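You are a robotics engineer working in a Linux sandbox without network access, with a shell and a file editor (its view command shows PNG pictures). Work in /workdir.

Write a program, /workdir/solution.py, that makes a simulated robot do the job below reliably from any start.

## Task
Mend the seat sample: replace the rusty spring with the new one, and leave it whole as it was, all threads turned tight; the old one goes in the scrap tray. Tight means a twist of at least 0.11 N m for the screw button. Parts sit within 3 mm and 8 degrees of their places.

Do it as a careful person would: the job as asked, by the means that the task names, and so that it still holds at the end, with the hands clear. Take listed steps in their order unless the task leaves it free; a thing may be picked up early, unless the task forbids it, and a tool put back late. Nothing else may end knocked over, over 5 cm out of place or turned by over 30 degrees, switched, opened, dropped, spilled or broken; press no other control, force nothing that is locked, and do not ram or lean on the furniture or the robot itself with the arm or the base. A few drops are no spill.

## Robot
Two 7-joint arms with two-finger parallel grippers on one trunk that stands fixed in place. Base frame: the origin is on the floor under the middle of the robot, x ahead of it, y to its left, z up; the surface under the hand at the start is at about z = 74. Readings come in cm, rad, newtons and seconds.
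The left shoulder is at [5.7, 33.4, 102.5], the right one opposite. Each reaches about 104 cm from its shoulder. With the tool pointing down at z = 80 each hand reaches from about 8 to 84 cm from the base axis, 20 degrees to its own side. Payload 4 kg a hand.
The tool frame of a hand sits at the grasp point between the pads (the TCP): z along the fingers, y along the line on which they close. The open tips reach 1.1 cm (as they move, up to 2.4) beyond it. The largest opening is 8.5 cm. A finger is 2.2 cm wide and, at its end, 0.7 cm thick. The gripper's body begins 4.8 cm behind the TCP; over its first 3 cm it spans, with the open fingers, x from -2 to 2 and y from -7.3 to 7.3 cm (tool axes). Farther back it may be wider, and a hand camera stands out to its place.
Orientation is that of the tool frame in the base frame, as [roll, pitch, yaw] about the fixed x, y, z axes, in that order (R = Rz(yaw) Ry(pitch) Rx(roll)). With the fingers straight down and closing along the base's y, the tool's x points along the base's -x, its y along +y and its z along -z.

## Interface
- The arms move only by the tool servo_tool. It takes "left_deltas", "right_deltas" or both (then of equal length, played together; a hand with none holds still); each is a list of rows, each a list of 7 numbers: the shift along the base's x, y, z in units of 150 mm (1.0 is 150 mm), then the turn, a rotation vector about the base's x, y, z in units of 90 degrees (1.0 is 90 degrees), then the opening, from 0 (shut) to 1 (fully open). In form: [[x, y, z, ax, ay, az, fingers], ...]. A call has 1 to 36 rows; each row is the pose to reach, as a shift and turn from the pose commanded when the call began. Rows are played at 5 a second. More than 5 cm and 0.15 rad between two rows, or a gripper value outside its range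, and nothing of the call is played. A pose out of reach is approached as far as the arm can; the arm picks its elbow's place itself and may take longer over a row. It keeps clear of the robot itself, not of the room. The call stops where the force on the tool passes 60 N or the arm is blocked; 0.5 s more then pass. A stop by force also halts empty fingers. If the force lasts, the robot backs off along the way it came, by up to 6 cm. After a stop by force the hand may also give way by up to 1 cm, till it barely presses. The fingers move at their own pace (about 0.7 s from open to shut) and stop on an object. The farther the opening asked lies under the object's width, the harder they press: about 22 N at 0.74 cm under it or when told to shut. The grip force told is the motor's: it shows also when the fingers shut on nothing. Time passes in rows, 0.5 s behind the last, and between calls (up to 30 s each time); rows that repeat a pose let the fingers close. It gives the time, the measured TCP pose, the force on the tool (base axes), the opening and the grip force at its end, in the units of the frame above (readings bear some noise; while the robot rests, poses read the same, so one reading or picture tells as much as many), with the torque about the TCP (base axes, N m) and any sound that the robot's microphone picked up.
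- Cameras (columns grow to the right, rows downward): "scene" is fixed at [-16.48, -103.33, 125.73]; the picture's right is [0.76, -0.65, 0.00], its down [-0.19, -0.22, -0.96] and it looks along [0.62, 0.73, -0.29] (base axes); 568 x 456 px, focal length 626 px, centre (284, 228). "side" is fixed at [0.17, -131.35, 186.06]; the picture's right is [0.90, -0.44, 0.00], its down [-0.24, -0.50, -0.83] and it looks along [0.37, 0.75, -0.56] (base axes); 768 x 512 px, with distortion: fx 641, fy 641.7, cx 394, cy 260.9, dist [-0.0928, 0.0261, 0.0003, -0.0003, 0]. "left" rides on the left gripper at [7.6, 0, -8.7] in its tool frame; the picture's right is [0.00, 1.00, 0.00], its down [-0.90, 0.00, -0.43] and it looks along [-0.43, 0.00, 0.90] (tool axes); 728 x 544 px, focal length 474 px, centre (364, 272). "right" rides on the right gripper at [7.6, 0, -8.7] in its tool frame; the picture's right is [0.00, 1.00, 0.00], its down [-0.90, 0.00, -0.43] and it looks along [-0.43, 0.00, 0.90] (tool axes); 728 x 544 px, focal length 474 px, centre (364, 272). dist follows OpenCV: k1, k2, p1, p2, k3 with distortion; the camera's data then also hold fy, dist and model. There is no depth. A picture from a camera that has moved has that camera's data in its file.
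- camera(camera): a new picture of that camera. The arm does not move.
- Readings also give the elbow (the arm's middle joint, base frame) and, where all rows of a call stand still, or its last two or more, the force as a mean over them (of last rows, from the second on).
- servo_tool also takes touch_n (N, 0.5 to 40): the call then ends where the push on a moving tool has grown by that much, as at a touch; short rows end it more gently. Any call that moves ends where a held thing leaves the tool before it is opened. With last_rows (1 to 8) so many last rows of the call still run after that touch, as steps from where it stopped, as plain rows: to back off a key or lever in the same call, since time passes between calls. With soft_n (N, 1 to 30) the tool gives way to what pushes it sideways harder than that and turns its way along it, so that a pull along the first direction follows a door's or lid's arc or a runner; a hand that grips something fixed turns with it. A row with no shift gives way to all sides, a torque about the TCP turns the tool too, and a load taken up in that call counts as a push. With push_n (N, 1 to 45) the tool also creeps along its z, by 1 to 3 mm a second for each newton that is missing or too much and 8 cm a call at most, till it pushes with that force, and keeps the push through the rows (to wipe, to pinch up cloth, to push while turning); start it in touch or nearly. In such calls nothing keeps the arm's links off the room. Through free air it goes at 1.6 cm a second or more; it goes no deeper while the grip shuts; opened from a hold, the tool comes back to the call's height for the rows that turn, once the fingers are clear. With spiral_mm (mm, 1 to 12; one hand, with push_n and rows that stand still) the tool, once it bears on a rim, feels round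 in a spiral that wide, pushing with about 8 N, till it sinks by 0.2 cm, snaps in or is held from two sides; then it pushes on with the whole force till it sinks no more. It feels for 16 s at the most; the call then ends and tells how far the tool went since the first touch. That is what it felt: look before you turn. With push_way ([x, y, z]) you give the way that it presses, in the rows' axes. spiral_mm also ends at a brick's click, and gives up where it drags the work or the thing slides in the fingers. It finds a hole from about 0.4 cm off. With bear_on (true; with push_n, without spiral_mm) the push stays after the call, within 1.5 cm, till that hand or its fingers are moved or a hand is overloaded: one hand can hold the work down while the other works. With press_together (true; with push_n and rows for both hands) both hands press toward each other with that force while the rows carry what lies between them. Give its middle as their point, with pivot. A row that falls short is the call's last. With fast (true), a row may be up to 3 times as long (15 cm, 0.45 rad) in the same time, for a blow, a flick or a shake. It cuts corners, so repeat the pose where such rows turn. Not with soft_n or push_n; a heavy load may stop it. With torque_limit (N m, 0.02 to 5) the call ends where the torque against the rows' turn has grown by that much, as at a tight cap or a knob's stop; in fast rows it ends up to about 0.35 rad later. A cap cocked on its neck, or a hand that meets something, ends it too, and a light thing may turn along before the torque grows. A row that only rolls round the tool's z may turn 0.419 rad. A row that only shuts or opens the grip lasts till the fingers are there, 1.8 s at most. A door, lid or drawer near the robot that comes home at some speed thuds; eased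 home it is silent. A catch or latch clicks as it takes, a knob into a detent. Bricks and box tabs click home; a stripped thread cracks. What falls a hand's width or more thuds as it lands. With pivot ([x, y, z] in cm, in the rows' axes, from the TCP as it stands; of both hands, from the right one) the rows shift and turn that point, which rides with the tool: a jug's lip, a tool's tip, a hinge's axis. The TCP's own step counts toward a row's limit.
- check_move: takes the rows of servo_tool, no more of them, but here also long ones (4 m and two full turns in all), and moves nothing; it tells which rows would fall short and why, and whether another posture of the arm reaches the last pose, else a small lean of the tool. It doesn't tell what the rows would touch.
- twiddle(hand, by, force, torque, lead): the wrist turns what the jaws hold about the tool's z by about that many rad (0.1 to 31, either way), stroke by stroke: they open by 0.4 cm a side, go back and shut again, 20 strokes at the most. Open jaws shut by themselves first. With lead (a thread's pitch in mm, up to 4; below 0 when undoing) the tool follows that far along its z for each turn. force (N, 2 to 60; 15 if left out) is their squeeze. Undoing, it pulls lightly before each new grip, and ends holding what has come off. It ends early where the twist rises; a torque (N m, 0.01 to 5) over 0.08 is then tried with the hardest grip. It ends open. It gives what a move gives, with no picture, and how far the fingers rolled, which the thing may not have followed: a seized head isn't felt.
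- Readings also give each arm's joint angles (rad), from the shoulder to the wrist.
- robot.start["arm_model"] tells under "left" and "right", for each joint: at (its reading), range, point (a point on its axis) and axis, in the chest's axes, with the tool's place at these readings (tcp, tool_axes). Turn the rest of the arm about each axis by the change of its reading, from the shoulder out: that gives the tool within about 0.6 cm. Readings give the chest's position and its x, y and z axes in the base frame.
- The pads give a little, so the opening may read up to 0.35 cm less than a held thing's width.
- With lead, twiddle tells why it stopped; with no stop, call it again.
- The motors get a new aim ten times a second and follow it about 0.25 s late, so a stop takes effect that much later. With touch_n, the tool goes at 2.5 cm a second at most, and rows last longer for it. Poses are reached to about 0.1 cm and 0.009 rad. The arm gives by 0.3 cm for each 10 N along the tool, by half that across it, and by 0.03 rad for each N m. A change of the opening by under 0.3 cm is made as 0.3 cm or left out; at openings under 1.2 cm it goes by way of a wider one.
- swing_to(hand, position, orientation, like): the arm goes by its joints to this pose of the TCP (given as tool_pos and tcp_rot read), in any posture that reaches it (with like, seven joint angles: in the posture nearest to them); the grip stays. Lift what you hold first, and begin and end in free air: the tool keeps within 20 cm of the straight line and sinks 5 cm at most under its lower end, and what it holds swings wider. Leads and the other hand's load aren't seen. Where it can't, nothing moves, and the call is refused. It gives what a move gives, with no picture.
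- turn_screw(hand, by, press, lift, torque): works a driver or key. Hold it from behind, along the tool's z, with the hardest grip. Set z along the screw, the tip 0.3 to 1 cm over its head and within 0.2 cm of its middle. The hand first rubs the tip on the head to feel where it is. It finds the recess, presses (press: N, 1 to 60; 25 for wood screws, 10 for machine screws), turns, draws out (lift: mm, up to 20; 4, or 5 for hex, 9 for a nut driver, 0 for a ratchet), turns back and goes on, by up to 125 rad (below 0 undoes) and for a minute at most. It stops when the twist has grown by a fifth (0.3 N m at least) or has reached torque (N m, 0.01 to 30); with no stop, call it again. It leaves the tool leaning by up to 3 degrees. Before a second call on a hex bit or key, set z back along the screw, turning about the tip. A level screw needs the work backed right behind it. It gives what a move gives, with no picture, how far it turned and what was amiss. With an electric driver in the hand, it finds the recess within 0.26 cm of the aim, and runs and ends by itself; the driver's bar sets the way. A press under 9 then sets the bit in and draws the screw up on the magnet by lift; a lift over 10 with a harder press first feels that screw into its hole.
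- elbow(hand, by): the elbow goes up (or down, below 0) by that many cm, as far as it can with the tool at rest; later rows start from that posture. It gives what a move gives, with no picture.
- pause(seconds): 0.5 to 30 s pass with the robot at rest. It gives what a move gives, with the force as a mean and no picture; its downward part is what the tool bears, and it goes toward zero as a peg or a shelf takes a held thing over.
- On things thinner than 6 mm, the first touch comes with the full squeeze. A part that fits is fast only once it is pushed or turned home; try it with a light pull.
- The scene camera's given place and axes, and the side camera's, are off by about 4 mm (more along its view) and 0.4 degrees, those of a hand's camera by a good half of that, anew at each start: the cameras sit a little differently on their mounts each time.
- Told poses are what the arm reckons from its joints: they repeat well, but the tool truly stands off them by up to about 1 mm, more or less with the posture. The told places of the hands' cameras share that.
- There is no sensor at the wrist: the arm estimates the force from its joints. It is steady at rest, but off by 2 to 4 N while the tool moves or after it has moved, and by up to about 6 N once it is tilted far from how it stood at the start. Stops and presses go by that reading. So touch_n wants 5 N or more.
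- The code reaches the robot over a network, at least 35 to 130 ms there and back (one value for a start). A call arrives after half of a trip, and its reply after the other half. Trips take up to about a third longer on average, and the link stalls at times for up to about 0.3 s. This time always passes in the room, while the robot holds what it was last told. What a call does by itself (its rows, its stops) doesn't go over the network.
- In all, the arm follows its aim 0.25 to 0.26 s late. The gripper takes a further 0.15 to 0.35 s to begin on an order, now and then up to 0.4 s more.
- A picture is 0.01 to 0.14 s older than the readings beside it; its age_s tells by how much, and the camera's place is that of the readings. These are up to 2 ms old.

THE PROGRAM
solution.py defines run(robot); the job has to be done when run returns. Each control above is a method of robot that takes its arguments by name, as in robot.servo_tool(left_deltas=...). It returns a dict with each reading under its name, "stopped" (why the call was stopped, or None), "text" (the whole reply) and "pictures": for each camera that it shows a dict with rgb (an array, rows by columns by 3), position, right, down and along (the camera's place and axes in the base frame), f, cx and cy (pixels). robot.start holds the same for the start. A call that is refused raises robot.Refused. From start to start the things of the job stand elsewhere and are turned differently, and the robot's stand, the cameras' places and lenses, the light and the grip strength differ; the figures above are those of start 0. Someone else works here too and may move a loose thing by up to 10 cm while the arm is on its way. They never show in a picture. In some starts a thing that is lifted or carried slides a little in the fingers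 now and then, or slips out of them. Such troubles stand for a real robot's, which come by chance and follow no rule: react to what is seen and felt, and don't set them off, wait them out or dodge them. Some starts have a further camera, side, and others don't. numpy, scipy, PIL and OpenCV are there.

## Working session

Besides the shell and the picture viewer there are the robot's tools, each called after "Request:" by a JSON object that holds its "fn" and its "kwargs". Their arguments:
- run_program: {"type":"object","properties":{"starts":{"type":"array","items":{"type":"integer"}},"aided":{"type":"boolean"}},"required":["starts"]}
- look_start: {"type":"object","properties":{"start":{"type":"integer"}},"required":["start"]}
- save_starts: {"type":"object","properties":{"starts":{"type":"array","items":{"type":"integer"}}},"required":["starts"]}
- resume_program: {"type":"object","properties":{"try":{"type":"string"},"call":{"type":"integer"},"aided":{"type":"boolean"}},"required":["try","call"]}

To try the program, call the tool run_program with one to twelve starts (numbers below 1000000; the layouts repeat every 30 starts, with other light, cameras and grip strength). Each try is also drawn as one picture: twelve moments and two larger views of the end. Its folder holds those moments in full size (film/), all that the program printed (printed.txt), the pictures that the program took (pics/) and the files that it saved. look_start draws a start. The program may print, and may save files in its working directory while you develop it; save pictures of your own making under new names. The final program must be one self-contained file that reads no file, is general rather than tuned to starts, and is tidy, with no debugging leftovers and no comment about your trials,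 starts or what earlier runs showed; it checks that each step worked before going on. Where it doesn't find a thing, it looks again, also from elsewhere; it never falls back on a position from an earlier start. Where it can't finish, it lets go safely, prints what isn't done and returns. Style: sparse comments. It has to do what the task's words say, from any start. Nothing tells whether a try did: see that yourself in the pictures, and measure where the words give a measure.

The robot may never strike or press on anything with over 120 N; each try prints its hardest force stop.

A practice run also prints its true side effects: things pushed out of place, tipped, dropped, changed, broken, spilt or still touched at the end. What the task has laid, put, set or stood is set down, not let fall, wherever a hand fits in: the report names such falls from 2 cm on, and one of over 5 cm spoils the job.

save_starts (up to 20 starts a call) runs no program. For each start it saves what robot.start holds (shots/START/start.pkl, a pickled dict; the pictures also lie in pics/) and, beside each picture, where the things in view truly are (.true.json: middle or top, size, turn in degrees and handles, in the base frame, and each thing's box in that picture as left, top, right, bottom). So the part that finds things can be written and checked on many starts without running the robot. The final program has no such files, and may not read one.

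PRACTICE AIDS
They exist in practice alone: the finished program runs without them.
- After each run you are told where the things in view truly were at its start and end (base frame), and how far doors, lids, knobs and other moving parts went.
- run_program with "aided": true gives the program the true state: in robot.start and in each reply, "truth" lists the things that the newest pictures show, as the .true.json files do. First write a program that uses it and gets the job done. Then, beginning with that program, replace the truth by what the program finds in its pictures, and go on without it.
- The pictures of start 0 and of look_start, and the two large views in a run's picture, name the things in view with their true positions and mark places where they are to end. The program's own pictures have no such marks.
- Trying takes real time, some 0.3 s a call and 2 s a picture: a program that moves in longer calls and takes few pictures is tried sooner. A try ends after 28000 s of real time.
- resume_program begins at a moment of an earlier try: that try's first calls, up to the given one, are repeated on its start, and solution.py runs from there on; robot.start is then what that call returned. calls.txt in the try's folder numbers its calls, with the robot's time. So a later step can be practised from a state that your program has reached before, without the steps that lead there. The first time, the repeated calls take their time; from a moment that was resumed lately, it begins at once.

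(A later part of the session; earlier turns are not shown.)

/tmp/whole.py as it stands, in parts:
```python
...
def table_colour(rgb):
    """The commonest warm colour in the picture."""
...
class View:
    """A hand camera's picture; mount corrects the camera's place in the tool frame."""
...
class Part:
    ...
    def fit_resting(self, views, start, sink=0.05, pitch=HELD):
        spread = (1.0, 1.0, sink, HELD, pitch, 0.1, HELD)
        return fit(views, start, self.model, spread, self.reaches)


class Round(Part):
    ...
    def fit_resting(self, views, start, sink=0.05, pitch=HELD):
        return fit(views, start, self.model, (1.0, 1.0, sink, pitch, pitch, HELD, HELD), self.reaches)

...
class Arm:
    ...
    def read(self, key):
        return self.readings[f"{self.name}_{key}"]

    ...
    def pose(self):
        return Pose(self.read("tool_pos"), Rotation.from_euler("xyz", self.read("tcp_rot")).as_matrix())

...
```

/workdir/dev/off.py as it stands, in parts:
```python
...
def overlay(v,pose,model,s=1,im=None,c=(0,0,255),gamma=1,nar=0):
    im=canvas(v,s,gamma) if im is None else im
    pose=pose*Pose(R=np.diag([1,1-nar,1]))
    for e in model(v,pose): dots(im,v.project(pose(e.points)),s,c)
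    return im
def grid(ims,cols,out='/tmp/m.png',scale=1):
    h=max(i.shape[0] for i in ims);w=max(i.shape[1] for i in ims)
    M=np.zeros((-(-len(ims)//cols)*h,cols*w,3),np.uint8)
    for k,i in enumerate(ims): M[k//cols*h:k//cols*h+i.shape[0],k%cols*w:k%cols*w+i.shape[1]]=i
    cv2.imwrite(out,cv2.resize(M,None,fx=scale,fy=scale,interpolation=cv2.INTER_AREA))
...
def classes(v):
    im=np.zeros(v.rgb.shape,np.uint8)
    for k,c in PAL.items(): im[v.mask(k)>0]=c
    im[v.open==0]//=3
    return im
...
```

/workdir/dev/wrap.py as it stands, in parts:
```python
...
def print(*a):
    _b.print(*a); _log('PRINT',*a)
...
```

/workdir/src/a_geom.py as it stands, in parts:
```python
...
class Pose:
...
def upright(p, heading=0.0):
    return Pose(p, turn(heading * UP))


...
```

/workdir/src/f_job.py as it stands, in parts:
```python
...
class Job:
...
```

```bash
cd /workdir; cut -c1-230 runs/013_start0/log.txt | head -150
```

```text
==== step 0 look the job over at call 0
#1[2|2] l elbow {'by': 30} -> [ 40.21  22.29 114.78] h=-3.14 q7=2.68 el=37 F=[1.6, -1.4, -0.4] Tz=0.03 w=8.53 gf=0.0 
     ~ left hand out of reach, approached as far as the arm can: row 1
#2 pic left
     T spring (60.5, 16.6, 83.2) -90.0 0 80.2
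     T spring (58.0, 32.7, 77.0) 35.0 0 74.0
     T spring (60.5, 5.8, 83.2) -90.0 0 80.2
     T spring (60.5, 0.4, 83.2) -90.0 0 80.2
     T cover pad (60.5, 8.5, 91.7) -90.0 0 90.8
     T rusty spring (60.5, 11.2, 83.2) -90.0 0 80.2
     find_mount [-0.05  0.02  0.07] [-0.06  0.28 -1.09]
#3 pic left
#4[3|8] r elbow {'by': 30} -> [ 44.54 -11.41 112.33] h=3.14 q7=2.51 el=-30 F=[0.0, 0.0, -0.1] Tz=-0.01 w=8.53 gf=0.0 
     ~ right hand out of reach, approached as far as the arm can: row 1
#5 pic right
     find_mount [-0.1  -0.08  0.38] [ 2.81 -0.83  2.4 ]
#6 pic right
     fit_resting cover pad [60.67  8.61 90.46] h=90.22 tilt=0.00 moved=[ 0.67  0.61 -0.34] m=0.94 s=0.55
#7[6|14] r n=7 d=[ -8.42 -21.12  -1.85] a=[ 0.    0.   -0.54] o=8.5  -> [ 36.08 -32.54 110.47] h=2.60 q7=2.59 el=-33 F=[0.6, 2.3, 0.2] Tz=-0.14 w=8.53 gf=0.0 
#8[11|18] l n=22 d=[11.83 -4.15 -5.57] a=[-0.   -0.    2.73] o=8.5  -> [ 52.09  18.11 109.2 ] h=-0.41 q7=-0.00 el=31 F=[0.6, -1.0, -0.3] Tz=0.02 w=8.53 gf=0.0 
#9[12|19] l elbow {'by': 30} -> [ 52.09  18.15 109.2 ] h=-0.41 q7=0.00 el=32 F=[-0.3, -0.6, 0.1] Tz=0.06 w=8.53 gf=0.0 
     ~ left hand out of reach, approached as far as the arm can: row 1
#10[15|23] l n=16 d=[ 8.55 -3.04 -4.04] a=[ 0.   -0.    1.99] o=8.5  -> [ 60.64  15.1  105.17] h=1.58 q7=-1.85 el=24 F=[0.3, -0.3, -0.6] Tz=0.01 w=8.53 gf=0.1 
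#11 pic left
     fit_resting cover pad [60.54  8.65 90.53] h=90.27 tilt=0.00 moved=[-0.13  0.05  0.07] m=0.72 s=1.00
     inspect [60.54  8.65 73.66] h=90.27 tilt=0.00
     fit_resting new spring [58.09 32.87 73.66] h=-0.00 tilt=0.00 moved=[-0.41 -0.13 -0.  ] m=1.00 s=1.00
     fit_resting scrap tray [ 48.7  -18.69  73.67] h=-179.91 tilt=0.00 moved=[-0.3  -0.19  0.  ] m=0.59 s=0.37
     free_spot left button [47.    9.   73.66] h=90.00 tilt=0.00 rel=[-13.54   0.35   0.  ]
#12[18|29] l n=1 d=[0. 0. 0.] a=[0. 0. 0.] o=0.0  -> [ 60.63  15.12 105.16] h=1.58 q7=-1.85 el=24 F=[0.4, -0.1, -0.3] Tz=-0.01 w=0.0 gf=13.0 
#13[20|31] l n=5 d=[-13.63  -6.12  -6.  ] a=[-0.   -0.   -0.01] o=0.0  -> [46.96  9.   99.17] h=1.57 q7=-2.06 el=23 F=[0.8, -1.2, 0.1] Tz=0.04 w=0.0 gf=13.2 
#14[21|33] l n=6 d=[  0.04   0.   -20.57] a=[-0.  0. -0.] o=0.0  -> [46.99  8.96 78.6 ] h=1.57 q7=-2.03 el=18 F=[-0.3, -0.3, -0.4] Tz=0.03 w=0.0 gf=13.2 
#15[26|37] l n=27 d=[ 0.  0. -4.] a=[0. 0. 0.] o=0.0 {'touch_n': 6} -> [47.    8.93 76.4 ] h=1.57 q7=-2.02 el=18 F=[0.8, -0.6, 1.0] Tz=0.11 w=0.0 gf=12.6 STOP
     ~ stopped in row 18 (left hand): the force on the tool changed by as much as was asked; the commanded pose now lies on the row's line, as far along as the tool got
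#16[27|39] l n=2 d=[0. 0. 6.] a=[0. 0. 0.] o=0.0  -> [47.02  8.99 82.42] h=1.57 q7=-2.03 el=19 F=[0.3, -0.4, 0.7] Tz=-0.1 w=0.0 gf=12.9 
#17[29|40] l n=1 d=[0. 0. 0.] a=[0. 0. 0.] o=8.5  -> [47.02  8.98 82.41] h=1.57 q7=-2.03 el=19 F=[0.4, -0.3, 0.8] Tz=-0.09 w=8.53 gf=0.1 
     feel_table 73.9665971410449
==== step 1 take off the right button at call 17
     free_spot cover pad [47.    9.   73.97] h=90.27 tilt=0.00 rel=[-13.54   0.35   0.  ]
#18[30|42] l n=5 d=[ 0.    0.   17.06] a=[0. 0. 0.] o=8.5  -> [47.    8.99 99.49] h=1.57 q7=-2.05 el=23 F=[-0.3, -0.5, -0.1] Tz=-0.02 w=8.53 gf=0.1 
#19[33|45] l n=9 d=[-11.35  23.43  10.99] a=[ 0.  0. -0.] o=8.5  -> [ 35.69  32.32 110.5 ] h=1.57 q7=-1.61 el=34 F=[0.6, -1.2, 0.8] Tz=0.03 w=8.53 gf=0.1 
#20[38|49] r n=21 d=[ 20.53  28.35 -11.01] a=[-0.   -0.   -2.59] o=8.5  -> [56.65 -4.2  99.41] h=0.00 q7=-0.49 el=-20 F=[-0.5, 0.4, 2.0] Tz=0.05 w=8.53 gf=0.0 
#21 pic right
     fit_resting cover pad [60.44  8.54 90.64] h=90.25 tilt=0.00 moved=[-0.1  -0.12 -0.13] m=0.82 s=0.47
#22[40|52] r n=1 d=[0. 0. 0.] a=[0. 0. 0.] o=4.6  -> [56.61 -4.17 99.41] h=0.00 q7=-0.49 el=-20 F=[0.6, 0.2, 0.5] Tz=0.07 w=4.6 gf=0.1 
#23[44|55] r n=19 d=[ 3.88 -0.09  0.06] a=[-0.    0.   -2.31] o=4.6  -> [60.51 -4.32 99.47] h=-2.30 q7=-2.60 el=-14 F=[1.0, 1.4, 0.6] Tz=0.13 w=4.6 gf=0.1 
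#24[45|56] r n=1 d=[-0.02  0.06 -1.75] a=[ 0. -0. -0.] o=4.6  -> [60.49 -4.23 97.81] h=-2.31 q7=-2.60 el=-14 F=[-0.7, -0.8, 1.4] Tz=0.05 w=4.64 gf=0.1 
#25[47|58] r n=6 d=[ 0.   -0.03 -2.59] a=[-0.   -0.01  0.  ] o=4.6 {'touch_n': 12.0} -> [60.49 -4.23 95.08] h=-2.30 q7=-2.58 el=-13 F=[1.7, -0.1, 1.9] Tz=0.23 w=4.6 gf=0.1 
#26[47|58] r n=1 d=[ 0.   -0.03  0.14] a=[ 0. -0. -0.] o=4.6  -> [60.47 -4.24 95.31] h=-2.30 q7=-2.57 el=-13 F=[2.4, -0.7, -0.1] Tz=0.16 w=4.6 gf=0.1 
#27[49|63] r n=1 d=[0. 0. 0.] a=[0. 0. 0.] o=2.2  -> [60.5  -4.27 95.31] h=-2.30 q7=-2.58 el=-13 F=[2.1, -1.1, -0.1] Tz=0.15 w=3.09 gf=22.0 
#28[52|73] r n=8 d=[0.   0.   0.05] a=[0.   0.   3.06] o=2.2  -> [60.52 -4.26 95.36] h=0.76 q7=-0.08 el=-28 F=[-2.1, 1.1, 0.3] Tz=0.06 w=3.09 gf=21.1 
#29[54|80] r elbow {'by': 30} -> [60.51 -4.27 95.36] h=0.76 q7=0.11 el=-24 F=[0.6, 0.9, 0.6] Tz=0.01 w=3.09 gf=21.8 
     ~ right hand out of reach, approached as far as the arm can: row 1
#30[56|84] r n=3 d=[0.   0.   0.02] a=[0.  0.  1.1] o=2.2  -> [60.49 -4.25 95.38] h=1.86 q7=0.97 el=-29 F=[0.5, 0.7, -1.1] Tz=0.14 w=3.09 gf=21.2 
#31[58|92] r elbow {'by': 30} -> [60.49 -4.25 95.38] h=1.86 q7=1.28 el=-22 F=[1.3, -0.5, -0.9] Tz=0.14 w=3.09 gf=21.4 
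     ~ right hand out of reach, approached as far as the arm can: row 1
#32[60|97] r n=3 d=[0.   0.   0.02] a=[0.  0.  1.1] o=2.2  -> [60.47 -4.27 95.4 ] h=2.96 q7=2.06 el=-29 F=[-1.5, -1.1, -0.3] Tz=0.12 w=3.09 gf=21.5 
#33[62|103] r elbow {'by': 30} -> [60.48 -4.27 95.4 ] h=2.96 q7=2.35 el=-23 F=[-1.1, 0.4, -0.8] Tz=0.16 w=3.09 gf=21.4 
     ~ right hand out of reach, approached as far as the arm can: row 1
#34[63|105] r n=1 d=[0.   0.   0.01] a=[0.   0.   0.34] o=2.2  -> [60.47 -4.27 95.41] h=3.30 q7=2.59 el=-25 F=[0.1, 0.7, 0.0] Tz=0.05 w=3.09 gf=21.5 
#35[64|110] r elbow {'by': 30} -> [60.48 -4.27 95.41] h=3.30 q7=2.74 el=-21 F=[1.0, -0.8, 0.0] Tz=0.01 w=3.09 gf=22.1 
     ~ right hand out of reach, approached as far as the arm can: row 1
#36[65|114] r n=1 d=[0.  0.  0.3] a=[0. 0. 0.] o=2.2  -> [60.48 -4.27 95.41] h=3.30 q7=2.74 el=-21 F=[2.0, 0.5, -6.0] Tz=0.01 w=3.09 gf=21.6 
#37[66|116] r n=1 d=[-0.  -0.  -0.3] a=[0. 0. 0.] o=2.2  -> [60.48 -4.27 95.41] h=3.30 q7=2.74 el=-21 F=[0.6, -0.3, -0.4] Tz=0.0 w=3.09 gf=22.0 
     tug True
#38[67|119] r n=1 d=[0. 0. 0.] a=[0. 0. 0.] o=4.6  -> [60.48 -4.27 95.44] h=3.30 q7=2.74 el=-21 F=[1.0, -0.5, 0.4] Tz=-0.01 w=4.6 gf=0.1 
#39[73|122] r n=14 d=[0. 0. 0.] a=[-0.  -0.  -5.6] o=4.6  -> [60.44 -4.25 95.41] h=-2.31 q7=-2.39 el=-7 F=[-1.5, 1.1, 1.1] Tz=0.12 w=4.6 gf=0.0 
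#40[74|123] r n=1 d=[ 0.05 -0.01 -0.1 ] a=[-0.  0. -0.] o=4.6  -> [60.54 -4.3  95.29] h=-2.31 q7=-2.39 el=-7 F=[-0.6, 0.1, 1.3] Tz=0.19 w=4.6 gf=0.1 
#41[75|125] r n=1 d=[0. 0. 0.] a=[0. 0. 0.] o=2.2  -> [60.49 -4.28 95.29] h=-2.31 q7=-2.39 el=-7 F=[-0.7, 1.1, 1.3] Tz=0.17 w=3.09 gf=17.9 
#42[80|145] r n=14 d=[0.   0.   0.09] a=[0.   0.   5.39] o=2.2  -> [60.46 -4.29 95.41] h=3.09 q7=2.22 el=-28 F=[-1.7, 2.4, 0.3] Tz=-0.07 w=3.09 gf=17.5 
#43[82|151] r elbow {'by': 30} -> [60.47 -4.29 95.4 ] h=3.08 q7=2.45 el=-23 F=[-3.6, 1.4, 0.5] Tz=-0.07 w=3.09 gf=17.7 
     ~ right hand out of reach, approached as far as the arm can: row 1
#44[83|154] r n=1 d=[0. 0. 0.] a=[0.   0.   0.21] o=2.2  -> [60.47 -4.3  95.41] h=3.30 q7=2.65 el=-24 F=[-2.3, 1.9, 0.4] Tz=-0.12 w=3.09 gf=17.9 
#45[84|158] r elbow {'by': 30} -> [60.48 -4.3  95.41] h=3.30 q7=2.74 el=-21 F=[-1.2, 2.3, 0.0] Tz=-0.1 w=3.09 gf=17.3 
     ~ right hand out of reach, approached as far as the arm can: row 1
#46[85|160] r n=1 d=[0.  0.  0.3] a=[0. 0. 0.] o=2.2  -> [60.48 -4.3  95.41] h=3.30 q7=2.73 el=-21 F=[-0.3, 2.9, -4.3] Tz=-0.12 w=3.09 gf=18.0 
#47[86|163] r n=1 d=[-0.  -0.  -0.3] a=[0. 0. 0.] o=2.2  -> [60.48 -4.3  95.41] h=3.30 q7=2.73 el=-21 F=[-1.3, 2.3, 0.1] Tz=-0.12 w=3.09 gf=17.6 
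     tug True
#48[87|167] r n=1 d=[0. 0. 0.] a=[0. 0. 0.] o=4.6  -> [60.52 -4.32 95.4 ] h=3.30 q7=2.73 el=-21 F=[-0.2, -0.5, -0.3] Tz=-0.05 w=4.6 gf=0.0 
#49[93|170] r n=14 d=[0. 0. 0.] a=[-0.   -0.   -5.61] o=4.6  -> [60.47 -4.27 95.37] h=-2.31 q7=-2.38 el=-7 F=[1.2, -0.1, 0.0] Tz=0.06 w=4.6 gf=0.0 
#50[94|171] r n=1 d=[0.02 0.01 0.02] a=[0.   0.01 0.  ] o=4.6  -> [60.58 -4.31 95.46] h=-2.31 q7=-2.38 el=-7 F=[-0.8, -0.7, 0.8] Tz=0.03 w=4.6 gf=0.0 
#51[95|175] r n=1 d=[0. 0. 0.] a=[0. 0. 0.] o=2.2  -> [60.49 -4.28 95.42] h=-2.31 q7=-2.38 el=-7 F=[-0.7, -0.8, 0.8] Tz=0.01 w=3.04 gf=21.2 
#52[101|194] r n=14 d=[0.   0.   0.09] a=[0.  0.  5.6] o=2.2  -> [60.48 -4.26 95.5 ] h=3.29 q7=2.37 el=-30 F=[-0.9, 0.2, 0.6] Tz=0.03 w=3.04 gf=21.5 
#53[104|204] r elbow {'by': 30} -> [60.49 -4.26 95.5 ] h=3.29 q7=2.42 el=-29 F=[-0.3, -1.3, -0.5] Tz=0.02 w=3.04 gf=21.6 
     ~ right hand out of reach, approached as far as the arm can: row 1
#54[105|207] r n=1 d=[0.  0.  0.3] a=[0. 0. 0.] o=2.2  -> [60.49 -4.26 95.5 ] h=3.29 q7=2.42 el=-29 F=[0.7, -0.3, -6.4] Tz=0.0 w=3.04 gf=21.3 
#55[106|210] r n=1 d=[-0.  -0.  -0.3] a=[0. 0. 0.] o=2.2  -> [60.48 -4.27 95.5 ] h=3.29 q7=2.42 el=-29 F=[-0.6, -1.2, -0.5] Tz=0.04 w=3.04 gf=21.8 
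     tug True
#56[107|214] r n=1 d=[0. 0. 0.] a=[0. 0. 0.] o=4.6  -> [60.49 -4.27 95.52] h=3.29 q7=2.42 el=-29 F=[0.0, -0.5, -1.0] Tz=0.03 w=4.56 gf=0.1 
#57[112|218] r n=14 d=[0. 0. 0.] a=[-0.  -0.  -5.6] o=4.6  -> [60.49 -4.25 95.46] h=-2.31 q7=-2.42 el=-8 F=[-0.2, 0.5, 1.3] Tz=0.06 w=4.56 gf=0.0 
#58[113|219] r n=1 d=[ 0.   -0.01  0.02] a=[-0. -0.  0.] o=4.6  -> [60.53 -4.3  95.49] h=-2.31 q7=-2.42 el=-8 F=[0.1, 1.0, 1.9] Tz=0.06 w=4.56 gf=0.0 
#59[115|222] r n=1 d=[0. 0. 0.] a=[0. 0. 0.] o=2.2  -> [60.5  -4.27 95.51] h=-2.31 q7=-2.42 el=-8 F=[-0.2, 0.8, 2.0] Tz=0.05 w=3.04 gf=21.4 
#60[120|241] r n=13 d=[0.   0.   0.08] a=[0.   0.   5.05] o=2.2  -> [60.49 -4.26 95.62] h=2.75 q7=1.86 el=-29 F=[-3.7, 3.3, -1.8] Tz=-0.04 w=3.04 gf=21.6 
#61[122|248] r elbow {'by': 30} -> [60.5  -4.26 95.63] h=2.75 q7=2.18 el=-22 F=[-3.4, 3.2, -2.2] Tz=-0.06 w=3.04 gf=21.1 
     ~ right hand out of reach, approached as far as the arm can: row 1
#62[123|251] r n=2 d=[0.   0.   0.01] a=[0.   0.   0.55] o=2.2  -> [60.5  -4.27 95.64] h=3.30 q7=2.57 el=-26 F=[-2.9, 0.4, 0.7] Tz=0.13 w=3.04 gf=21.1 
#63[125|255] r elbow {'by': 30} -> [60.5  -4.27 95.64] h=3.30 q7=2.69 el=-23 F=[-2.7, 0.8, 0.6] Tz=0.14 w=3.04 gf=22.1 
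     ~ right hand out of reach, approached as far as the arm can: row 1
#64[126|257] r n=1 d=[0.  0.  0.3] a=[0. 0. 0.] o=2.2  -> [60.51 -4.27 95.64] h=3.30 q7=2.69 el=-23 F=[-1.9, 1.7, -4.1] Tz=0.14 w=3.04 gf=21.1 
#65[126|260] r n=1 d=[-0.  -0.  -0.3] a=[0. 0. 0.] o=2.2  -> [60.5  -4.27 95.64] h=3.29 q7=2.68 el=-23 F=[-1.1, 0.7, 0.6] Tz=0.15 w=3.04 gf=21.9 
     tug True
#66[128|262] r n=1 d=[0. 0. 0.] a=[0. 0. 0.] o=4.6  -> [60.55 -4.36 95.63] h=3.29 q7=2.68 el=-23 F=[0.9, 0.3, 0.9] Tz=0.12 w=4.64 gf=0.2 
#67[133|266] r n=14 d=[0. 0. 0.] a=[-0.  -0.  -5.6] o=4.6  -> [60.59 -4.36 95.63] h=-2.31 q7=-2.39 el=-7 F=[1.0, 0.4, 0.7] Tz=0.11 w=4.64 gf=0.1 
#68[134|266] r n=1 d=[-0.1   0.1  -0.06] a=[ 0.  0. -0.] o=4.6  -> [60.44 -4.2  95.58] h=-2.31 q7=-2.39 el=-7 F=[1.5, 0.3, 0.8] Tz=0.06 w=4.64 gf=0.1 
#69[136|271] r n=1 d=[0. 0. 0.] a=[0. 0. 0.] o=2.2  -> [60.5  -4.27 95.6 ] h=-2.31 q7=-2.39 el=-7 F=[1.3, -1.8, 0.2] Tz=0.05 w=3.09 gf=20.9 
#70[142|287] r n=14 d=[0.   0.   0.09] a=[0.   0.   5.45] o=2.2  -> [60.49 -4.3  95.68] h=3.15 q7=2.29 el=-29 F=[3.1, 0.1, 0.1] Tz=0.15 w=3.09 gf=21.5 
#71[144|293] r elbow {'by': 30} -> [60.49 -4.29 95.68] h=3.15 q7=2.56 el=-22 F=[2.4, -0.1, 1.3] Tz=0.16 w=3.09 gf=21.1 
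     ~ right hand out of reach, approached as far as the arm can: row 1
#72[145|295] r n=1 d=[0. 0. 0.] a=[0.   0.   0.15] o=2.2  -> [60.49 -4.3  95.68] h=3.29 q7=2.68 el=-23 F=[2.7, -1.9, -0.1] Tz=0.04 w=3.09 gf=21.5 
#73[146|299] r elbow {'by': 30} -> [60.49 -4.29 95.68] h=3.29 q7=2.78 el=-20 F=[1.3, -2.6, 1.2] Tz=0.04 w=3.09 gf=21.6 
     ~ right hand out of reach, approached as far as the arm can: row 1
#74[147|301] r n=1 d=[0.  0.  0.3] a=[0. 0. 0.] o=2.2  -> [60.49 -4.29 95.69] h=3.29 q7=2.78 el=-20 F=[2.5, -1.8, -3.1] Tz=0.05 w=3.09 gf=21.6 
#75[148|303] r n=1 d=[-0.  -0.  -0.3] a=[0. 0. 0.] o=2.2  -> [60.49 -4.3  95.68] h=3.29 q7=2.78 el=-20 F=[1.8, -2.2, -0.2] Tz=0.05 w=3.09 gf=21.5 
     tug True
#76[149|305] r n=1 d=[0. 0. 0.] a=[0. 0. 0.] o=4.6  -> [60.44 -4.15 95.64] h=3.29 q7=2.78 el=-20 F=[-0.1, 0.4, 0.4] Tz=0.03 w=4.6 gf=0.0 
#77[155|309] r n=14 d=[0. 0. 0.] a=[-0.  -0.  -5.6] o=4.6  -> [60.45 -4.22 95.63] h=-2.31 q7=-2.38 el=-7 F=[0.5, 0.2, -0.3] Tz=0.07 w=4.6 gf=0.0 
#78[155|309] r n=1 d=[ 0.04 -0.04  0.03] a=[ 0. -0.  0.] o=4.6  -> [60.48 -4.23 95.64] h=-2.31 q7=-2.38 el=-7 F=[0.5, 0.2, -0.3] Tz=0.07 w=4.6 gf=0.0 
#79[157|314] r n=1 d=[0. 0. 0.] a=[0. 0. 0.] o=2.2  -> [60.53 -4.26 95.68] h=-2.31 q7=-2.38 el=-7 F=[0.7, -0.8, 0.4] Tz=0.07 w=3.09 gf=21.6 
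#80[163|329] r n=14 d=[0.   0.   0.09] a=[0.  0.  5.6] o=2.2  -> [60.52 -4.29 95.77] h=3.30 q7=2.38 el=-30 F=[0.6, -2.7, -0.1] Tz=-0.07 w=3.09 gf=21.5 
#81[165|336] r elbow {'by': 30} -> [60.52 -4.29 95.77] h=3.30 q7=2.70 el=-22 F=[2.9, -3.9, -0.6] Tz=-0.09 w=3.09 gf=21.8 
     ~ right hand out of reach, approached as far as the arm can: row 1
#82[166|338] r n=1 d=[0.  0.  0.3] a=[0. 0. 0.] o=2.2  -> [60.52 -4.29 95.77] h=3.30 q7=2.70 el=-22 F=[2.3, -2.7, -6.2] Tz=-0.09 w=3.09 gf=21.0 
#83[167|339] r n=1 d=[-0.  -0.  -0.3] a=[0. 0. 0.] o=2.2  -> [60.52 -4.29 95.77] h=3.30 q7=2.70 el=-23 F=[0.3, -3.3, -0.5] Tz=-0.1 w=3.09 gf=22.2 
     tug True
#84[168|341] r n=1 d=[0. 0. 0.] a=[0. 0. 0.] o=4.6  -> [60.53 -4.29 95.79] h=3.30 q7=2.70 el=-23 F=[0.9, -1.9, 0.0] Tz=-0.08 w=4.6 gf=0.1 
#85[174|344] r n=14 d=[0. 0. 0.] a=[-0.  -0.  -5.6] o=4.6  -> [60.5  -4.27 95.74] h=-2.31 q7=-2.39 el=-7 F=[-0.4, -0.8, 0.0] Tz=0.18 w=4.6 gf=0.2 
#86[175|345] r n=1 d=[-0.01  0.01  0.01] a=[0. 0. 0.] o=4.6  -> [60.44 -4.19 95.75] h=-2.31 q7=-2.39 el=-7 F=[0.5, -1.0, -0.5] Tz=0.19 w=4.6 gf=0.0 
#87[177|348] r n=1 d=[0. 0. 0.] a=[0. 0. 0.] o=2.2  -> [60.54 -4.24 95.84] h=-2.31 q7=-2.39 el=-7 F=[1.9, 0.0, -1.4] Tz=0.19 w=3.04 gf=20.8 
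#88[182|362] r n=14 d=[0.   0.   0.07] a=[0.  0.  5.4] o=2.2  -> [60.5  -4.27 95.9 ] h=3.09 q7=2.22 el=-29 F=[1.4, -0.9, 0.0] Tz=0.03 w=3.04 gf=21.1 
#89[184|367] r elbow {'by': 30} -> [60.5  -4.26 95.9 ] h=3.09 q7=2.45 el=-24 F=[2.2, -1.7, 1.2] Tz=0.01 w=3.04 gf=21.0 
     ~ right hand out of reach, approached as far as the arm can: row 1
#90[185|369] r n=1 d=[0. 0. 0.] a=[0.  0.  0.2] o=2.2  -> [60.5  -4.25 95.9 ] h=3.30 q7=2.64 el=-24 F=[-0.2, -1.4, 0.2] Tz=0.16 w=3.04 gf=21.5 
#91[186|372] r elbow {'by': 30} -> [60.5  -4.25 95.9 ] h=3.29 q7=2.72 el=-22 F=[-0.6, -1.1, 0.7] Tz=0.16 w=3.04 gf=21.2 
     ~ right hand out of reach, approached as far as the arm can: row 1
#92[187|373] r n=1 d=[0.  0.  0.3] a=[0. 0. 0.] o=2.2  -> [60.47 -4.22 96.12] h=3.29 q7=2.72 el=-22 F=[-0.9, -1.2, -1.0] Tz=0.07 w=3.04 gf=21.2 
#93[188|375] r n=1 d=[-0.  -0.  -0.3] a=[0. 0. 0.] o=2.2  -> [60.51 -4.23 95.89] h=3.29 q7=2.72 el=-22 F=[0.2, -0.7, 1.5] Tz=0.02 w=3.04 gf=21.4 
     tug False
#94[190|377] r n=5 d=[0. 0. 2.] a=[0. 0. 0.] o=2.2 {'touch_n': 12.0} -> [60.42 -4.23 97.89] h=3.29 q7=2.72 el=-22 F=[0.3, -1.0, -1.7] Tz=0.0 w=3.04 gf=21.4 
     free_spot right button [ 62.   -17.    73.97] h=150.00 tilt=0.00 rel=[  1.46 -25.65   0.  ]
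#95[190|378] r n=1 d=[0.   0.   1.58] a=[0. 0. 0.] o=2.2  -> [60.51 -4.19 99.4 ] h=3.29 q7=2.73 el=-22 F=[0.4, -0.5, 0.5] Tz=-0.02 w=3.04 gf=21.4 
#96[192|380] r n=6 d=[  1.49 -12.81   0.07] a=[-0.    0.   -0.68] o=2.2  -> [ 61.92 -17.02  99.48] h=2.62 q7=2.31 el=-27 F=[0.6, 1.1, 0.5] Tz=-0.03 w=3.04 gf=21.5 
#97[194|381] r n=6 d=[  0.08   0.02 -20.86] a=[-0.  0. -0.] o=2.2  -> [ 62.05 -17.05  78.7 ] h=2.61 q7=2.29 el=-26 F=[0.5, 1.0, 0.4] Tz=-0.05 w=3.04 gf=21.3 
#98 pic right
     T screw button (62.0, -17.0, 76.9) -43.0 0 76.0
     fit_held right button hold=[-0.02  0.    2.73] rot=[-0. -0.  0.] world=[ 62.07 -17.06  75.97] h=149.77 tilt=0.02 m=0.91 s=0.66
#99[196|383] r n=4 d=[-0.07  0.06 -1.61] a=[ 0. -0.  0.] o=2.2 {'touch_n': 12.0} -> [ 61.98 -16.97  77.01] h=2.61 q7=2.29 el=-26 F=[-1.1, -0.3, 2.3] Tz=0.01 w=3.04 gf=21.4 
#100[197|385] r n=3 d=[ 0.   -0.02 -0.42] a=[ 0. -0.  0.] o=2.2 {'touch_n': 6} -> [ 61.99 -16.97  76.72] h=2.62 q7=2.29 el=-25 F=[0.0, -0.9, 1.8] Tz=0.04 w=3.04 gf=20.8 
#101[198|385] r n=1 d=[0. 0. 0.] a=[0. 0. 0.] o=4.6  -> [ 61.99 -16.96  76.62] h=2.62 q7=2.29 el=-25 F=[0.0, -0.3, 2.4] Tz=-0.01 w=4.64 gf=0.0 
#102[199|386] r n=1 d=[0.   0.   2.69] a=[0. 0. 0.] o=4.6  -> [ 61.92 -16.96  79.31] h=2.62 q7=2.29 el=-26 F=[0.8, 0.0, 0.9] Tz=-0.05 w=4.64 gf=0.0 
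#103[200|387] r n=3 d=[ 0.  0. 10.] a=[0. 0. 0.] o=4.6  -> [ 62.   -17.01  89.39] h=2.62 q7=2.31 el=-27 F=[0.2, 0.0, -0.4] Tz=0.0 w=4.64 gf=0.1 
```

```bash
cd /workdir; cat > dev/lg.sh <<'E'
#!/bin/bash
# lg.sh RUN [from-step] [to-step] : events only
awk -v a="${2:-0}" -v b="${3:-99}" '/^==== step/{s=$3} s>=a&&s<=b' /workdir/runs/$1/log.txt | grep -v 'approached as far as the arm can: row 1$' | grep -E "${P:-^====|PRINT|STOP|fit_|find_|free_spot|inspect|feel|REFUSED|END|Error|  T }" | cut -c1-${W:-175}
E
chmod +x dev/lg.sh; grep -v 'approached as far as the arm can: row 1$' runs/013_start6/log.txt | cut -c1-200 | sed -n 8,100p
```

```text
     T cover pad (65.5, 18.5, 91.7) -90.0 0 90.8
     T rusty spring (65.5, 21.2, 83.2) -90.0 0 80.2
     find_mount [ 0.1  -0.04  0.06] [ 1.25  3.59 -2.11]
#3 pic left
#4 pic right
     find_mount [-0.2  -0.03  0.39] [-1.82 -0.15 -0.78]
#5 pic right
     fit_resting cover pad [65.51 18.54 90.81] h=90.00 tilt=0.00 moved=[0.01 0.54 0.01] m=0.91 s=0.28
     fit_resting cover pad [65.42 22.   90.9 ] h=90.06 tilt=0.00 moved=[-0.08  0.    0.1 ] m=0.69 s=0.32
#6[5|12] r n=9 d=[ -1.15 -30.04   4.8 ] a=[-0.    0.   -0.54] o=8.5  -> [ 36.36 -32.43 110.47] h=2.60 q7=2.58 el=-34 F=[-0.4, 0.3, 0.0] Tz=-0.01 w=8.51 gf=0.0 
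#7[10|18] l n=22 d=[17.93 -1.15 -7.38] a=[-0.   -0.    2.73] o=8.5  -> [ 52.41  29.38 110.94] h=-0.41 q7=0.89 el=16 F=[-0.2, -0.4, 0.6] Tz=0.07 w=8.51 gf=0.0 
#8[13|20] l elbow {'by': 30} -> [ 52.35  29.31 110.96] h=-0.42 q7=0.51 el=27 F=[1.6, 0.0, -0.2] Tz=0.01 w=8.51 gf=0.1 
#9[17|24] l n=16 d=[13.07 -0.81 -5.36] a=[ 0.   -0.    1.99] o=8.5  -> [ 65.48  28.48 105.66] h=1.58 q7=-1.39 el=23 F=[0.8, 0.9, 0.7] Tz=0.08 w=8.51 gf=0.0 
#10[18|25] l elbow {'by': 30} -> [ 65.49  28.53 105.61] h=1.58 q7=-1.48 el=26 F=[1.1, -0.2, -0.6] Tz=-0.08 w=8.51 gf=0.0 
#11 pic left
     fit_resting cover pad [65.49 21.9  90.83] h=89.95 tilt=0.00 moved=[ 0.07 -0.1  -0.07] m=0.73 s=1.00
     inspect [65.49 21.9  74.1 ] h=89.95 tilt=0.00
     fit_resting new spring [70.44 26.01 74.1 ] h=0.00 tilt=0.00 moved=[0.94 0.01 0.  ] m=0.45 s=1.00
     fit_resting new spring [70.57 13.66 74.1 ] h=0.00 tilt=0.00 moved=[1.07 0.16 0.  ] m=0.51 s=1.00
     fit_resting new spring [32.7  31.73 74.1 ] h=0.00 tilt=0.00 moved=[0.2  0.23 0.  ] m=0.18 s=1.00
     fit_resting new spring [91.78 18.78 74.1 ] h=-0.00 tilt=0.00 moved=[ 0.78 -0.22  0.  ] m=0.62 s=0.86
     fit_resting new spring [34.36 21.31 74.1 ] h=0.00 tilt=0.00 moved=[0.36 0.31 0.  ] m=0.46 s=0.75
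     fit_resting new spring [80.33  3.26 74.1 ] h=0.00 tilt=0.00 moved=[-0.17 -0.24 -0.  ] m=0.30 s=0.64
     fit_resting new spring [72.52 13.47 74.1 ] h=0.00 tilt=0.00 moved=[ 0.02 -1.03 -0.  ] m=0.50 s=1.00
     fit_resting new spring [29.97 20.93 74.1 ] h=0.00 tilt=0.00 moved=[-0.03  0.43  0.  ] m=0.24 s=0.55
     fit_resting new spring [76.02 30.23 74.1 ] h=0.00 tilt=0.00 moved=[-0.48  0.23 -0.  ] m=0.96 s=1.00
     fit_resting scrap tray [53.67 -8.51 74.1 ] h=0.95 tilt=0.00 moved=[-0.33 -0.01 -0.  ] m=0.59 s=0.71
     free_spot left button [52.  22.  74.1] h=90.00 tilt=0.00 rel=[-13.49   0.1    0.  ]
#12[21|31] l n=1 d=[0. 0. 0.] a=[0. 0. 0.] o=0.0  -> [ 65.48  28.53 105.6 ] h=1.58 q7=-1.48 el=26 F=[1.1, -0.2, -0.6] Tz=-0.07 w=0.0 gf=15.8 
#13[22|32] l n=5 d=[-13.48  -6.53  -6.  ] a=[ 0.   -0.   -0.01] o=0.0  -> [51.94 21.96 99.66] h=1.57 q7=-1.59 el=23 F=[3.1, 0.6, 1.2] Tz=-0.02 w=0.0 gf=16.5 
#14[24|34] l n=6 d=[  0.06   0.04 -20.63] a=[ 0. -0.  0.] o=0.0  -> [52.04 22.09 78.96] h=1.57 q7=-1.45 el=20 F=[1.0, -0.1, 1.1] Tz=0.02 w=0.0 gf=16.1 
#15[29|39] l n=27 d=[ 0.  0. -4.] a=[0. 0. 0.] o=0.0 {'touch_n': 6} -> [52.01 22.01 76.39] h=1.57 q7=-1.43 el=20 F=[0.8, -0.7, 3.1] Tz=0.07 w=0.0 gf=16.1 STOP
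     ~ stopped in row 20 (left hand): the force on the tool changed by as much as was asked; the commanded pose now lies on the row's line, as far along as the tool got
#16[30|40] l n=2 d=[0. 0. 6.] a=[0. 0. 0.] o=0.0  -> [52.06 22.06 82.38] h=1.57 q7=-1.47 el=20 F=[2.1, -2.3, 0.4] Tz=0.05 w=0.0 gf=16.6 
#17[31|41] l n=1 d=[0. 0. 0.] a=[0. 0. 0.] o=8.5  -> [52.09 22.03 82.42] h=1.57 q7=-1.48 el=20 F=[1.9, -1.0, 0.0] Tz=0.01 w=8.51 gf=0.0 
     feel_table 73.9565971410449
==== step 1 take off the right button at call 17
     free_spot cover pad [52.   22.   73.96] h=89.95 tilt=0.00 rel=[-13.49   0.1    0.  ]
#18[33|43] l n=5 d=[ 0.    0.   17.04] a=[0. 0. 0.] o=8.5  -> [52.01 22.08 99.48] h=1.57 q7=-1.59 el=23 F=[1.1, 0.0, -0.8] Tz=0.05 w=8.51 gf=0.0 
#19[36|46] l n=13 d=[  9.47 -12.97  -0.02] a=[ 0.    0.01 -1.57] o=8.5  -> [61.45  9.13 99.28] h=0.00 q7=-0.36 el=20 F=[1.2, -0.7, 0.2] Tz=-0.09 w=8.51 gf=0.0 
#20 pic left
     fit_resting cover pad [65.3  21.85 90.75] h=90.01 tilt=0.00 moved=[-0.2  -0.05 -0.01] m=0.46 s=0.48
PRINT Trying to take off the right button: the sample is not where it was
#21[37|48] l n=1 d=[ 0.03 -0.02  0.18] a=[-0.01 -0.   -0.  ] o=8.5  -> [61.53  9.06 99.61] h=0.00 q7=-0.36 el=21 F=[0.5, -0.7, -0.5] Tz=-0.01 w=8.51 gf=0.1 
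#22 pic left
     fit_resting cover pad [65.3  21.8  90.64] h=90.12 tilt=0.00 moved=[-0.19 -0.1  -0.11] m=0.73 s=0.48
#23[38|50] l n=1 d=[0. 0. 0.] a=[0. 0. 0.] o=4.6  -> [61.52  9.07 99.58] h=-0.00 q7=-0.35 el=21 F=[0.7, -0.5, -1.0] Tz=0.03 w=4.64 gf=0.0 
#24[41|53] l n=11 d=[ 1.61 -0.03 -0.05] a=[-0.   -0.   -1.35] o=4.6  -> [63.14  9.04 99.54] h=-1.35 q7=0.90 el=23 F=[0.8, -0.9, 0.9] Tz=0.01 w=4.64 gf=0.0 
#25[43|55] l n=8 d=[ 1.16 -0.02 -0.05] a=[-0.   -0.   -0.98] o=4.6  -> [64.32  9.01 99.47] h=-2.33 q7=1.83 el=25 F=[1.8, -1.4, 0.1] Tz=0.06 w=4.64 gf=0.1 
#26[45|56] l elbow {'by': 30} -> [64.33  8.97 99.42] h=-2.33 q7=1.94 el=21 F=[1.6, -0.2, -1.0] Tz=0.06 w=4.64 gf=0.0 
#27[47|57] l n=7 d=[1.   0.03 0.04] a=[-0.   -0.   -0.86] o=4.6  -> [65.28  9.01 99.5 ] h=-3.19 q7=2.76 el=23 F=[1.9, -1.0, 0.4] Tz=0.06 w=4.64 gf=0.1 
#28[48|58] l n=1 d=[ 0.05 -0.01 -1.79] a=[ 0. -0.  0.] o=4.6  -> [65.44  9.03 97.76] h=-3.19 q7=2.76 el=23 F=[0.8, -1.2, 0.7] Tz=0.09 w=4.64 gf=0.0 
#29[50|62] l n=6 d=[-0.11 -0.03 -2.55] a=[-0.  0.  0.] o=4.6 {'touch_n': 12.0} -> [65.25  8.87 96.4 ] h=-3.19 q7=2.75 el=23 F=[1.8, 0.4, 3.0] Tz=-0.08 w=4.67 gf=0.0 STOP
     ~ stopped in row 6 (left hand): the force on the tool changed by as much as was asked; the commanded pose now lies on the row's line, as far along as the tool got
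#30[51|67] l n=3 d=[ 0.08  0.13 -1.19] a=[0.01 0.   0.  ] o=4.6 {'touch_n': 12.0} -> [65.28  8.71 96.33] h=-3.19 q7=2.75 el=23 F=[0.3, 0.1, 2.1] Tz=0.0 w=4.71 gf=0.1 STOP
     ~ stopped in row 3 (left hand): the force on the tool changed by as much as was asked; the commanded pose now lies on the row's line, as far along as the tool got
PRINT Trying to take off the right button: the left hand met something on its way
#31[52|70] l n=1 d=[0.   0.   3.13] a=[0. 0. 0.] o=4.6  -> [65.28  8.6  99.32] h=-3.19 q7=2.76 el=23 F=[0.9, 0.3, 0.4] Tz=0.11 w=4.64 gf=0.1 
#32[57|73] l n=22 d=[-3.21  0.43  0.12] a=[-0.    0.02  2.7 ] o=4.6  -> [62.06  9.1  99.45] h=-0.49 q7=0.21 el=18 F=[1.4, -0.3, -0.4] Tz=0.1 w=4.64 gf=0.1 
#33[58|74] l n=4 d=[-0.58  0.01  0.01] a=[-0.    0.    0.49] o=4.6  -> [61.51  9.06 99.55] h=-0.00 q7=-0.25 el=17 F=[2.4, -0.6, 0.8] Tz=0.06 w=4.64 gf=0.1 
#34 pic left
     T screw button (65.5, 5.7, 93.4) -91.0 0 92.6
     fit_resting cover pad [65.29 21.94 90.71] h=90.07 tilt=0.00 moved=[-0.2   0.03 -0.05] m=0.60 s=0.47
#35[63|77] l n=20 d=[ 2.92  0.06 -0.07] a=[ 0.   -0.   -2.45] o=4.6  -> [64.37  9.14 99.33] h=-2.45 q7=2.05 el=22 F=[1.3, -0.4, -0.4] Tz=0.07 w=4.64 gf=0.1 
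#36[65|79] l n=6 d=[ 0.94 -0.    0.13] a=[-0.    0.   -0.73] o=4.6  -> [65.41  9.21 99.56] h=-3.18 q7=2.75 el=23 F=[0.7, -0.7, -0.8] Tz=0.05 w=4.64 gf=0.0 
#37[65|79] l n=1 d=[-0.1  -0.07 -1.85] a=[ 0. -0. -0.] o=4.6  -> [65.3   9.1  97.68] h=-3.19 q7=2.74 el=23 F=[0.5, -0.2, 0.8] Tz=0.1 w=4.64 gf=0.0 
#38[67|83] l n=5 d=[ 0.01  0.04 -2.47] a=[ 0. -0.  0.] o=4.6 {'touch_n': 12.0} -> [65.28  9.1  96.45] h=-3.19 q7=2.74 el=23 F=[1.0, 0.4, 1.6] Tz=0.09 w=4.64 gf=0.1 STOP
     ~ stopped in row 5 (left hand): the force on the tool changed by as much as was asked; the commanded pose now lies on the row's line, as far along as the tool got
#39[68|87] l n=3 d=[ 0.03  0.04 -1.24] a=[0.   0.01 0.  ] o=4.6 {'touch_n': 12.0} -> [65.23  8.96 96.42] h=-3.18 q7=2.73 el=23 F=[0.4, -0.6, 3.3] Tz=0.06 w=4.67 gf=0.0 STOP
     ~ stopped in row 3 (left hand): the force on the tool changed by as much as was asked; the commanded pose now lies on the row's line, as far along as the tool got
PRINT Trying to take off the right button: the left hand met something on its way
#40[69|89] l n=1 d=[0.   0.   3.04] a=[0. 0. 0.] o=4.6  -> [65.22  9.12 99.23] h=-3.18 q7=2.74 el=23 F=[1.4, -1.0, 0.6] Tz=-0.01 w=4.64 gf=0.0 
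#41[74|92] l n=22 d=[-3.16 -0.01  0.19] a=[ 0.01 -0.    2.69] o=4.6  -> [62.14  9.05 99.51] h=-0.49 q7=0.20 el=19 F=[1.5, -0.7, 0.8] Tz=0.02 w=4.64 gf=0.1 
#42[76|93] l n=4 d=[-0.66  0.06 -0.05] a=[ 0.01 -0.01  0.48] o=4.6  -> [61.46  9.15 99.56] h=-0.00 q7=-0.26 el=18 F=[2.6, -0.1, 0.6] Tz=0.03 w=4.64 gf=0.0 
#43 pic left
     T screw button (65.5, 5.7, 93.4) -92.0 0 92.6
     fit_resting cover pad [65.44 21.75 90.73] h=89.55 tilt=0.00 moved=[-0.06 -0.15 -0.02] m=0.78 s=0.48
#44[80|96] l n=20 d=[ 2.98 -0.15 -0.08] a=[ 0.01  0.01 -2.45] o=4.6  -> [64.4   8.99 99.56] h=-2.45 q7=2.03 el=22 F=[0.7, -0.1, -0.1] Tz=0.06 w=4.64 gf=0.0 
#45[82|98] l n=6 d=[ 0.94 -0.04 -0.1 ] a=[ 0.    0.   -0.73] o=4.6  -> [65.36  9.   99.3 ] h=-3.19 q7=2.74 el=23 F=[1.6, -1.6, 0.1] Tz=0.08 w=4.64 gf=0.1 
#46[83|98] l n=1 d=[-0.02 -0.05 -1.59] a=[-0. -0.  0.] o=4.6  -> [65.34  8.94 97.72] h=-3.19 q7=2.73 el=24 F=[1.5, -2.0, 0.6] Tz=0.03 w=4.64 gf=0.1 
#47[85|102] l n=6 d=[-0.    0.01 -2.51] a=[ 0.  0. -0.] o=4.6 {'touch_n': 12.0} -> [65.35  8.94 96.46] h=-3.19 q7=2.73 el=24 F=[0.8, 0.0, 2.6] Tz=0.06 w=4.64 gf=0.1 STOP
     ~ stopped in row 6 (left hand): the force on the tool changed by as much as was asked; the commanded pose now lies on the row's line, as far along as the tool got
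#48[87|108] l n=3 d=[-0.01  0.01 -1.25] a=[0.   0.01 0.  ] o=4.6 {'touch_n': 12.0} -> [65.31  8.45 96.28] h=-3.19 q7=2.72 el=24 F=[0.6, 0.0, 3.6] Tz=0.01 w=4.71 gf=0.4 STOP
     ~ stopped in row 3 (left hand): the force on the tool changed by as much as was asked; the commanded pose now lies on the row's line, as far along as the tool got
PRINT Trying to take off the right button: the left hand met something on its way
#49[88|111] l n=1 d=[0.   0.   3.18] a=[0. 0. 0.] o=4.6  -> [65.33  8.45 99.26] h=-3.19 q7=2.73 el=24 F=[1.7, -1.1, 1.0] Tz=0.11 w=5.21 gf=1.5 
#50[93|114] l n=22 d=[-3.26  0.56  0.17] a=[0.   0.02 2.7 ] o=4.6  -> [62.08  8.89 99.54] h=-0.49 q7=0.19 el=19 F=[2.3, 0.6, 0.2] Tz=-0.06 w=4.6 gf=0.1 
#51[94|115] l n=4 d=[-0.6   0.22 -0.08] a=[-0.    0.    0.49] o=4.6  -> [61.5   9.19 99.4 ] h=0.01 q7=-0.27 el=18 F=[2.3, -0.8, 0.2] Tz=0.01 w=4.6 gf=0.2 
#52 pic left
     T screw button (65.5, 5.7, 93.4) -93.0 0 92.6
     fit_resting cover pad [65.28 21.94 90.67] h=90.08 tilt=0.00 moved=[-0.22  0.04 -0.09] m=0.62 s=0.47
#53[99|119] l n=18 d=[ 2.63 -0.03  0.04] a=[-0.    0.   -2.21] o=4.6  -> [64.13  9.18 99.44] h=-2.21 q7=1.79 el=22 F=[-0.2, -0.7, 0.2] Tz=-0.01 w=4.6 gf=0.0 
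#54[101|121] l n=8 d=[ 1.16 -0.04  0.02] a=[ 0.    0.   -0.98] o=4.6  -> [65.32  9.18 99.46] h=-3.18 q7=2.72 el=24 F=[2.1, 0.0, 0.0] Tz=0.1 w=4.6 gf=0.0 
```

View /workdir/runs/013_start6/film.png

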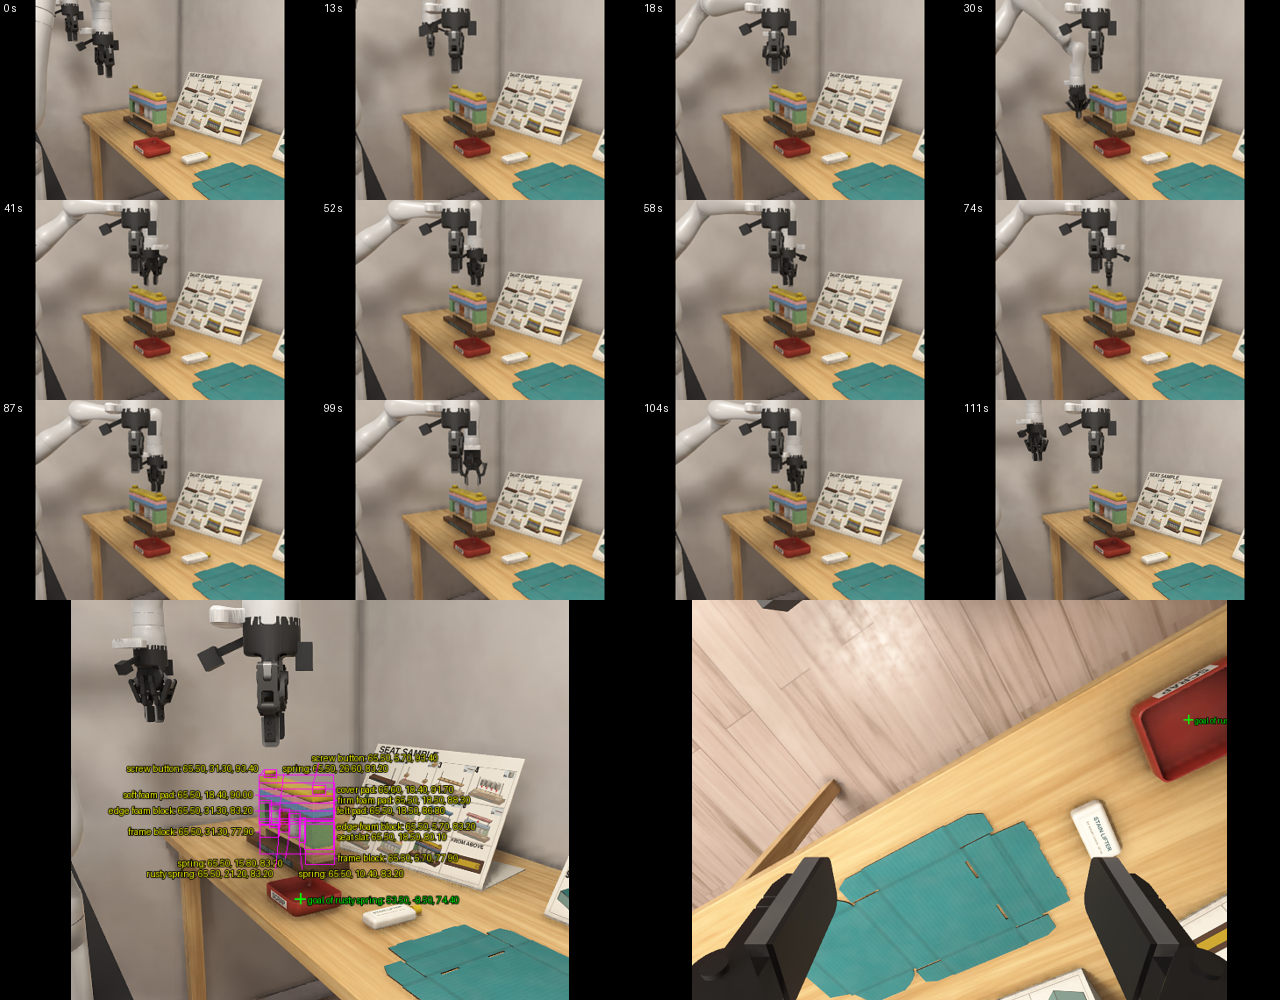

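```bash
cd /workdir; ls runs/013_start6/pics | head -8; cat >> dev/off.py <<'E'
def runview(run,n):
    d=pickle.load(open(f'/workdir/runs/{run}/v{n}.pkl','rb')); p=dict(d['cam'])
    ns=sorted(int(os.path.basename(f)[1:-4]) for f in glob.glob(f'/workdir/runs/{run}/v*.pkl'))
    fs=[f for f in sorted(glob.glob(f'/workdir/runs/{run}/pics/*.png')) if not os.path.basename(f).startswith('000')]
    f=[f for f in fs if int(os.path.basename(f).split('_')[0])==n]
    if len(fs)==len(ns): f=[fs[ns.index(n)]]
    p['rgb']=cv2.imread(f[0])[...,::-1].copy()
    v=View(p,Pose(*d['tool']),d['width'],Pose(*d['mount']),d['wood'] if d['wood'] is not None else table_colour(p['rgb'])); v.truth=d['truth']; v.hold=d['hold']; v.width=d['width']
    return v
class _Rb: pass
def newjob(s=0):
    r=_Rb(); r.start=pickle.load(open(f'/workdir/shots/{s}/start.pkl','rb')); return Job(r)
E
cat > /tmp/a.py <<'E'
exec(open('/workdir/dev/off.py').read())
ims=[]
c=newjob().pads[-1]
for run,n,y,x in(('013_start6',11,18.5,65.5),('013_start0',11,8.5,60.5)):
    v=runview(run,n); P=upright((x,y,90.8),np.pi/2)
    f=c.fit_resting([v],P); print(f.pose.p,f.match,f.seen)
    ims+=[overlay(v,f.pose,c.model),classes(v)]
grid(ims,2)
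E
python3 /tmp/a.py
```

```text
000_left.json
000_left.png
000_right.json
000_right.png
000_scene.json
000_scene.png
000_side.json
000_side.png
[65.49  18.403 90.799] 0.96202534 0.9045801526717557
[60.559  8.644 90.827] 0.884204 1.0
```

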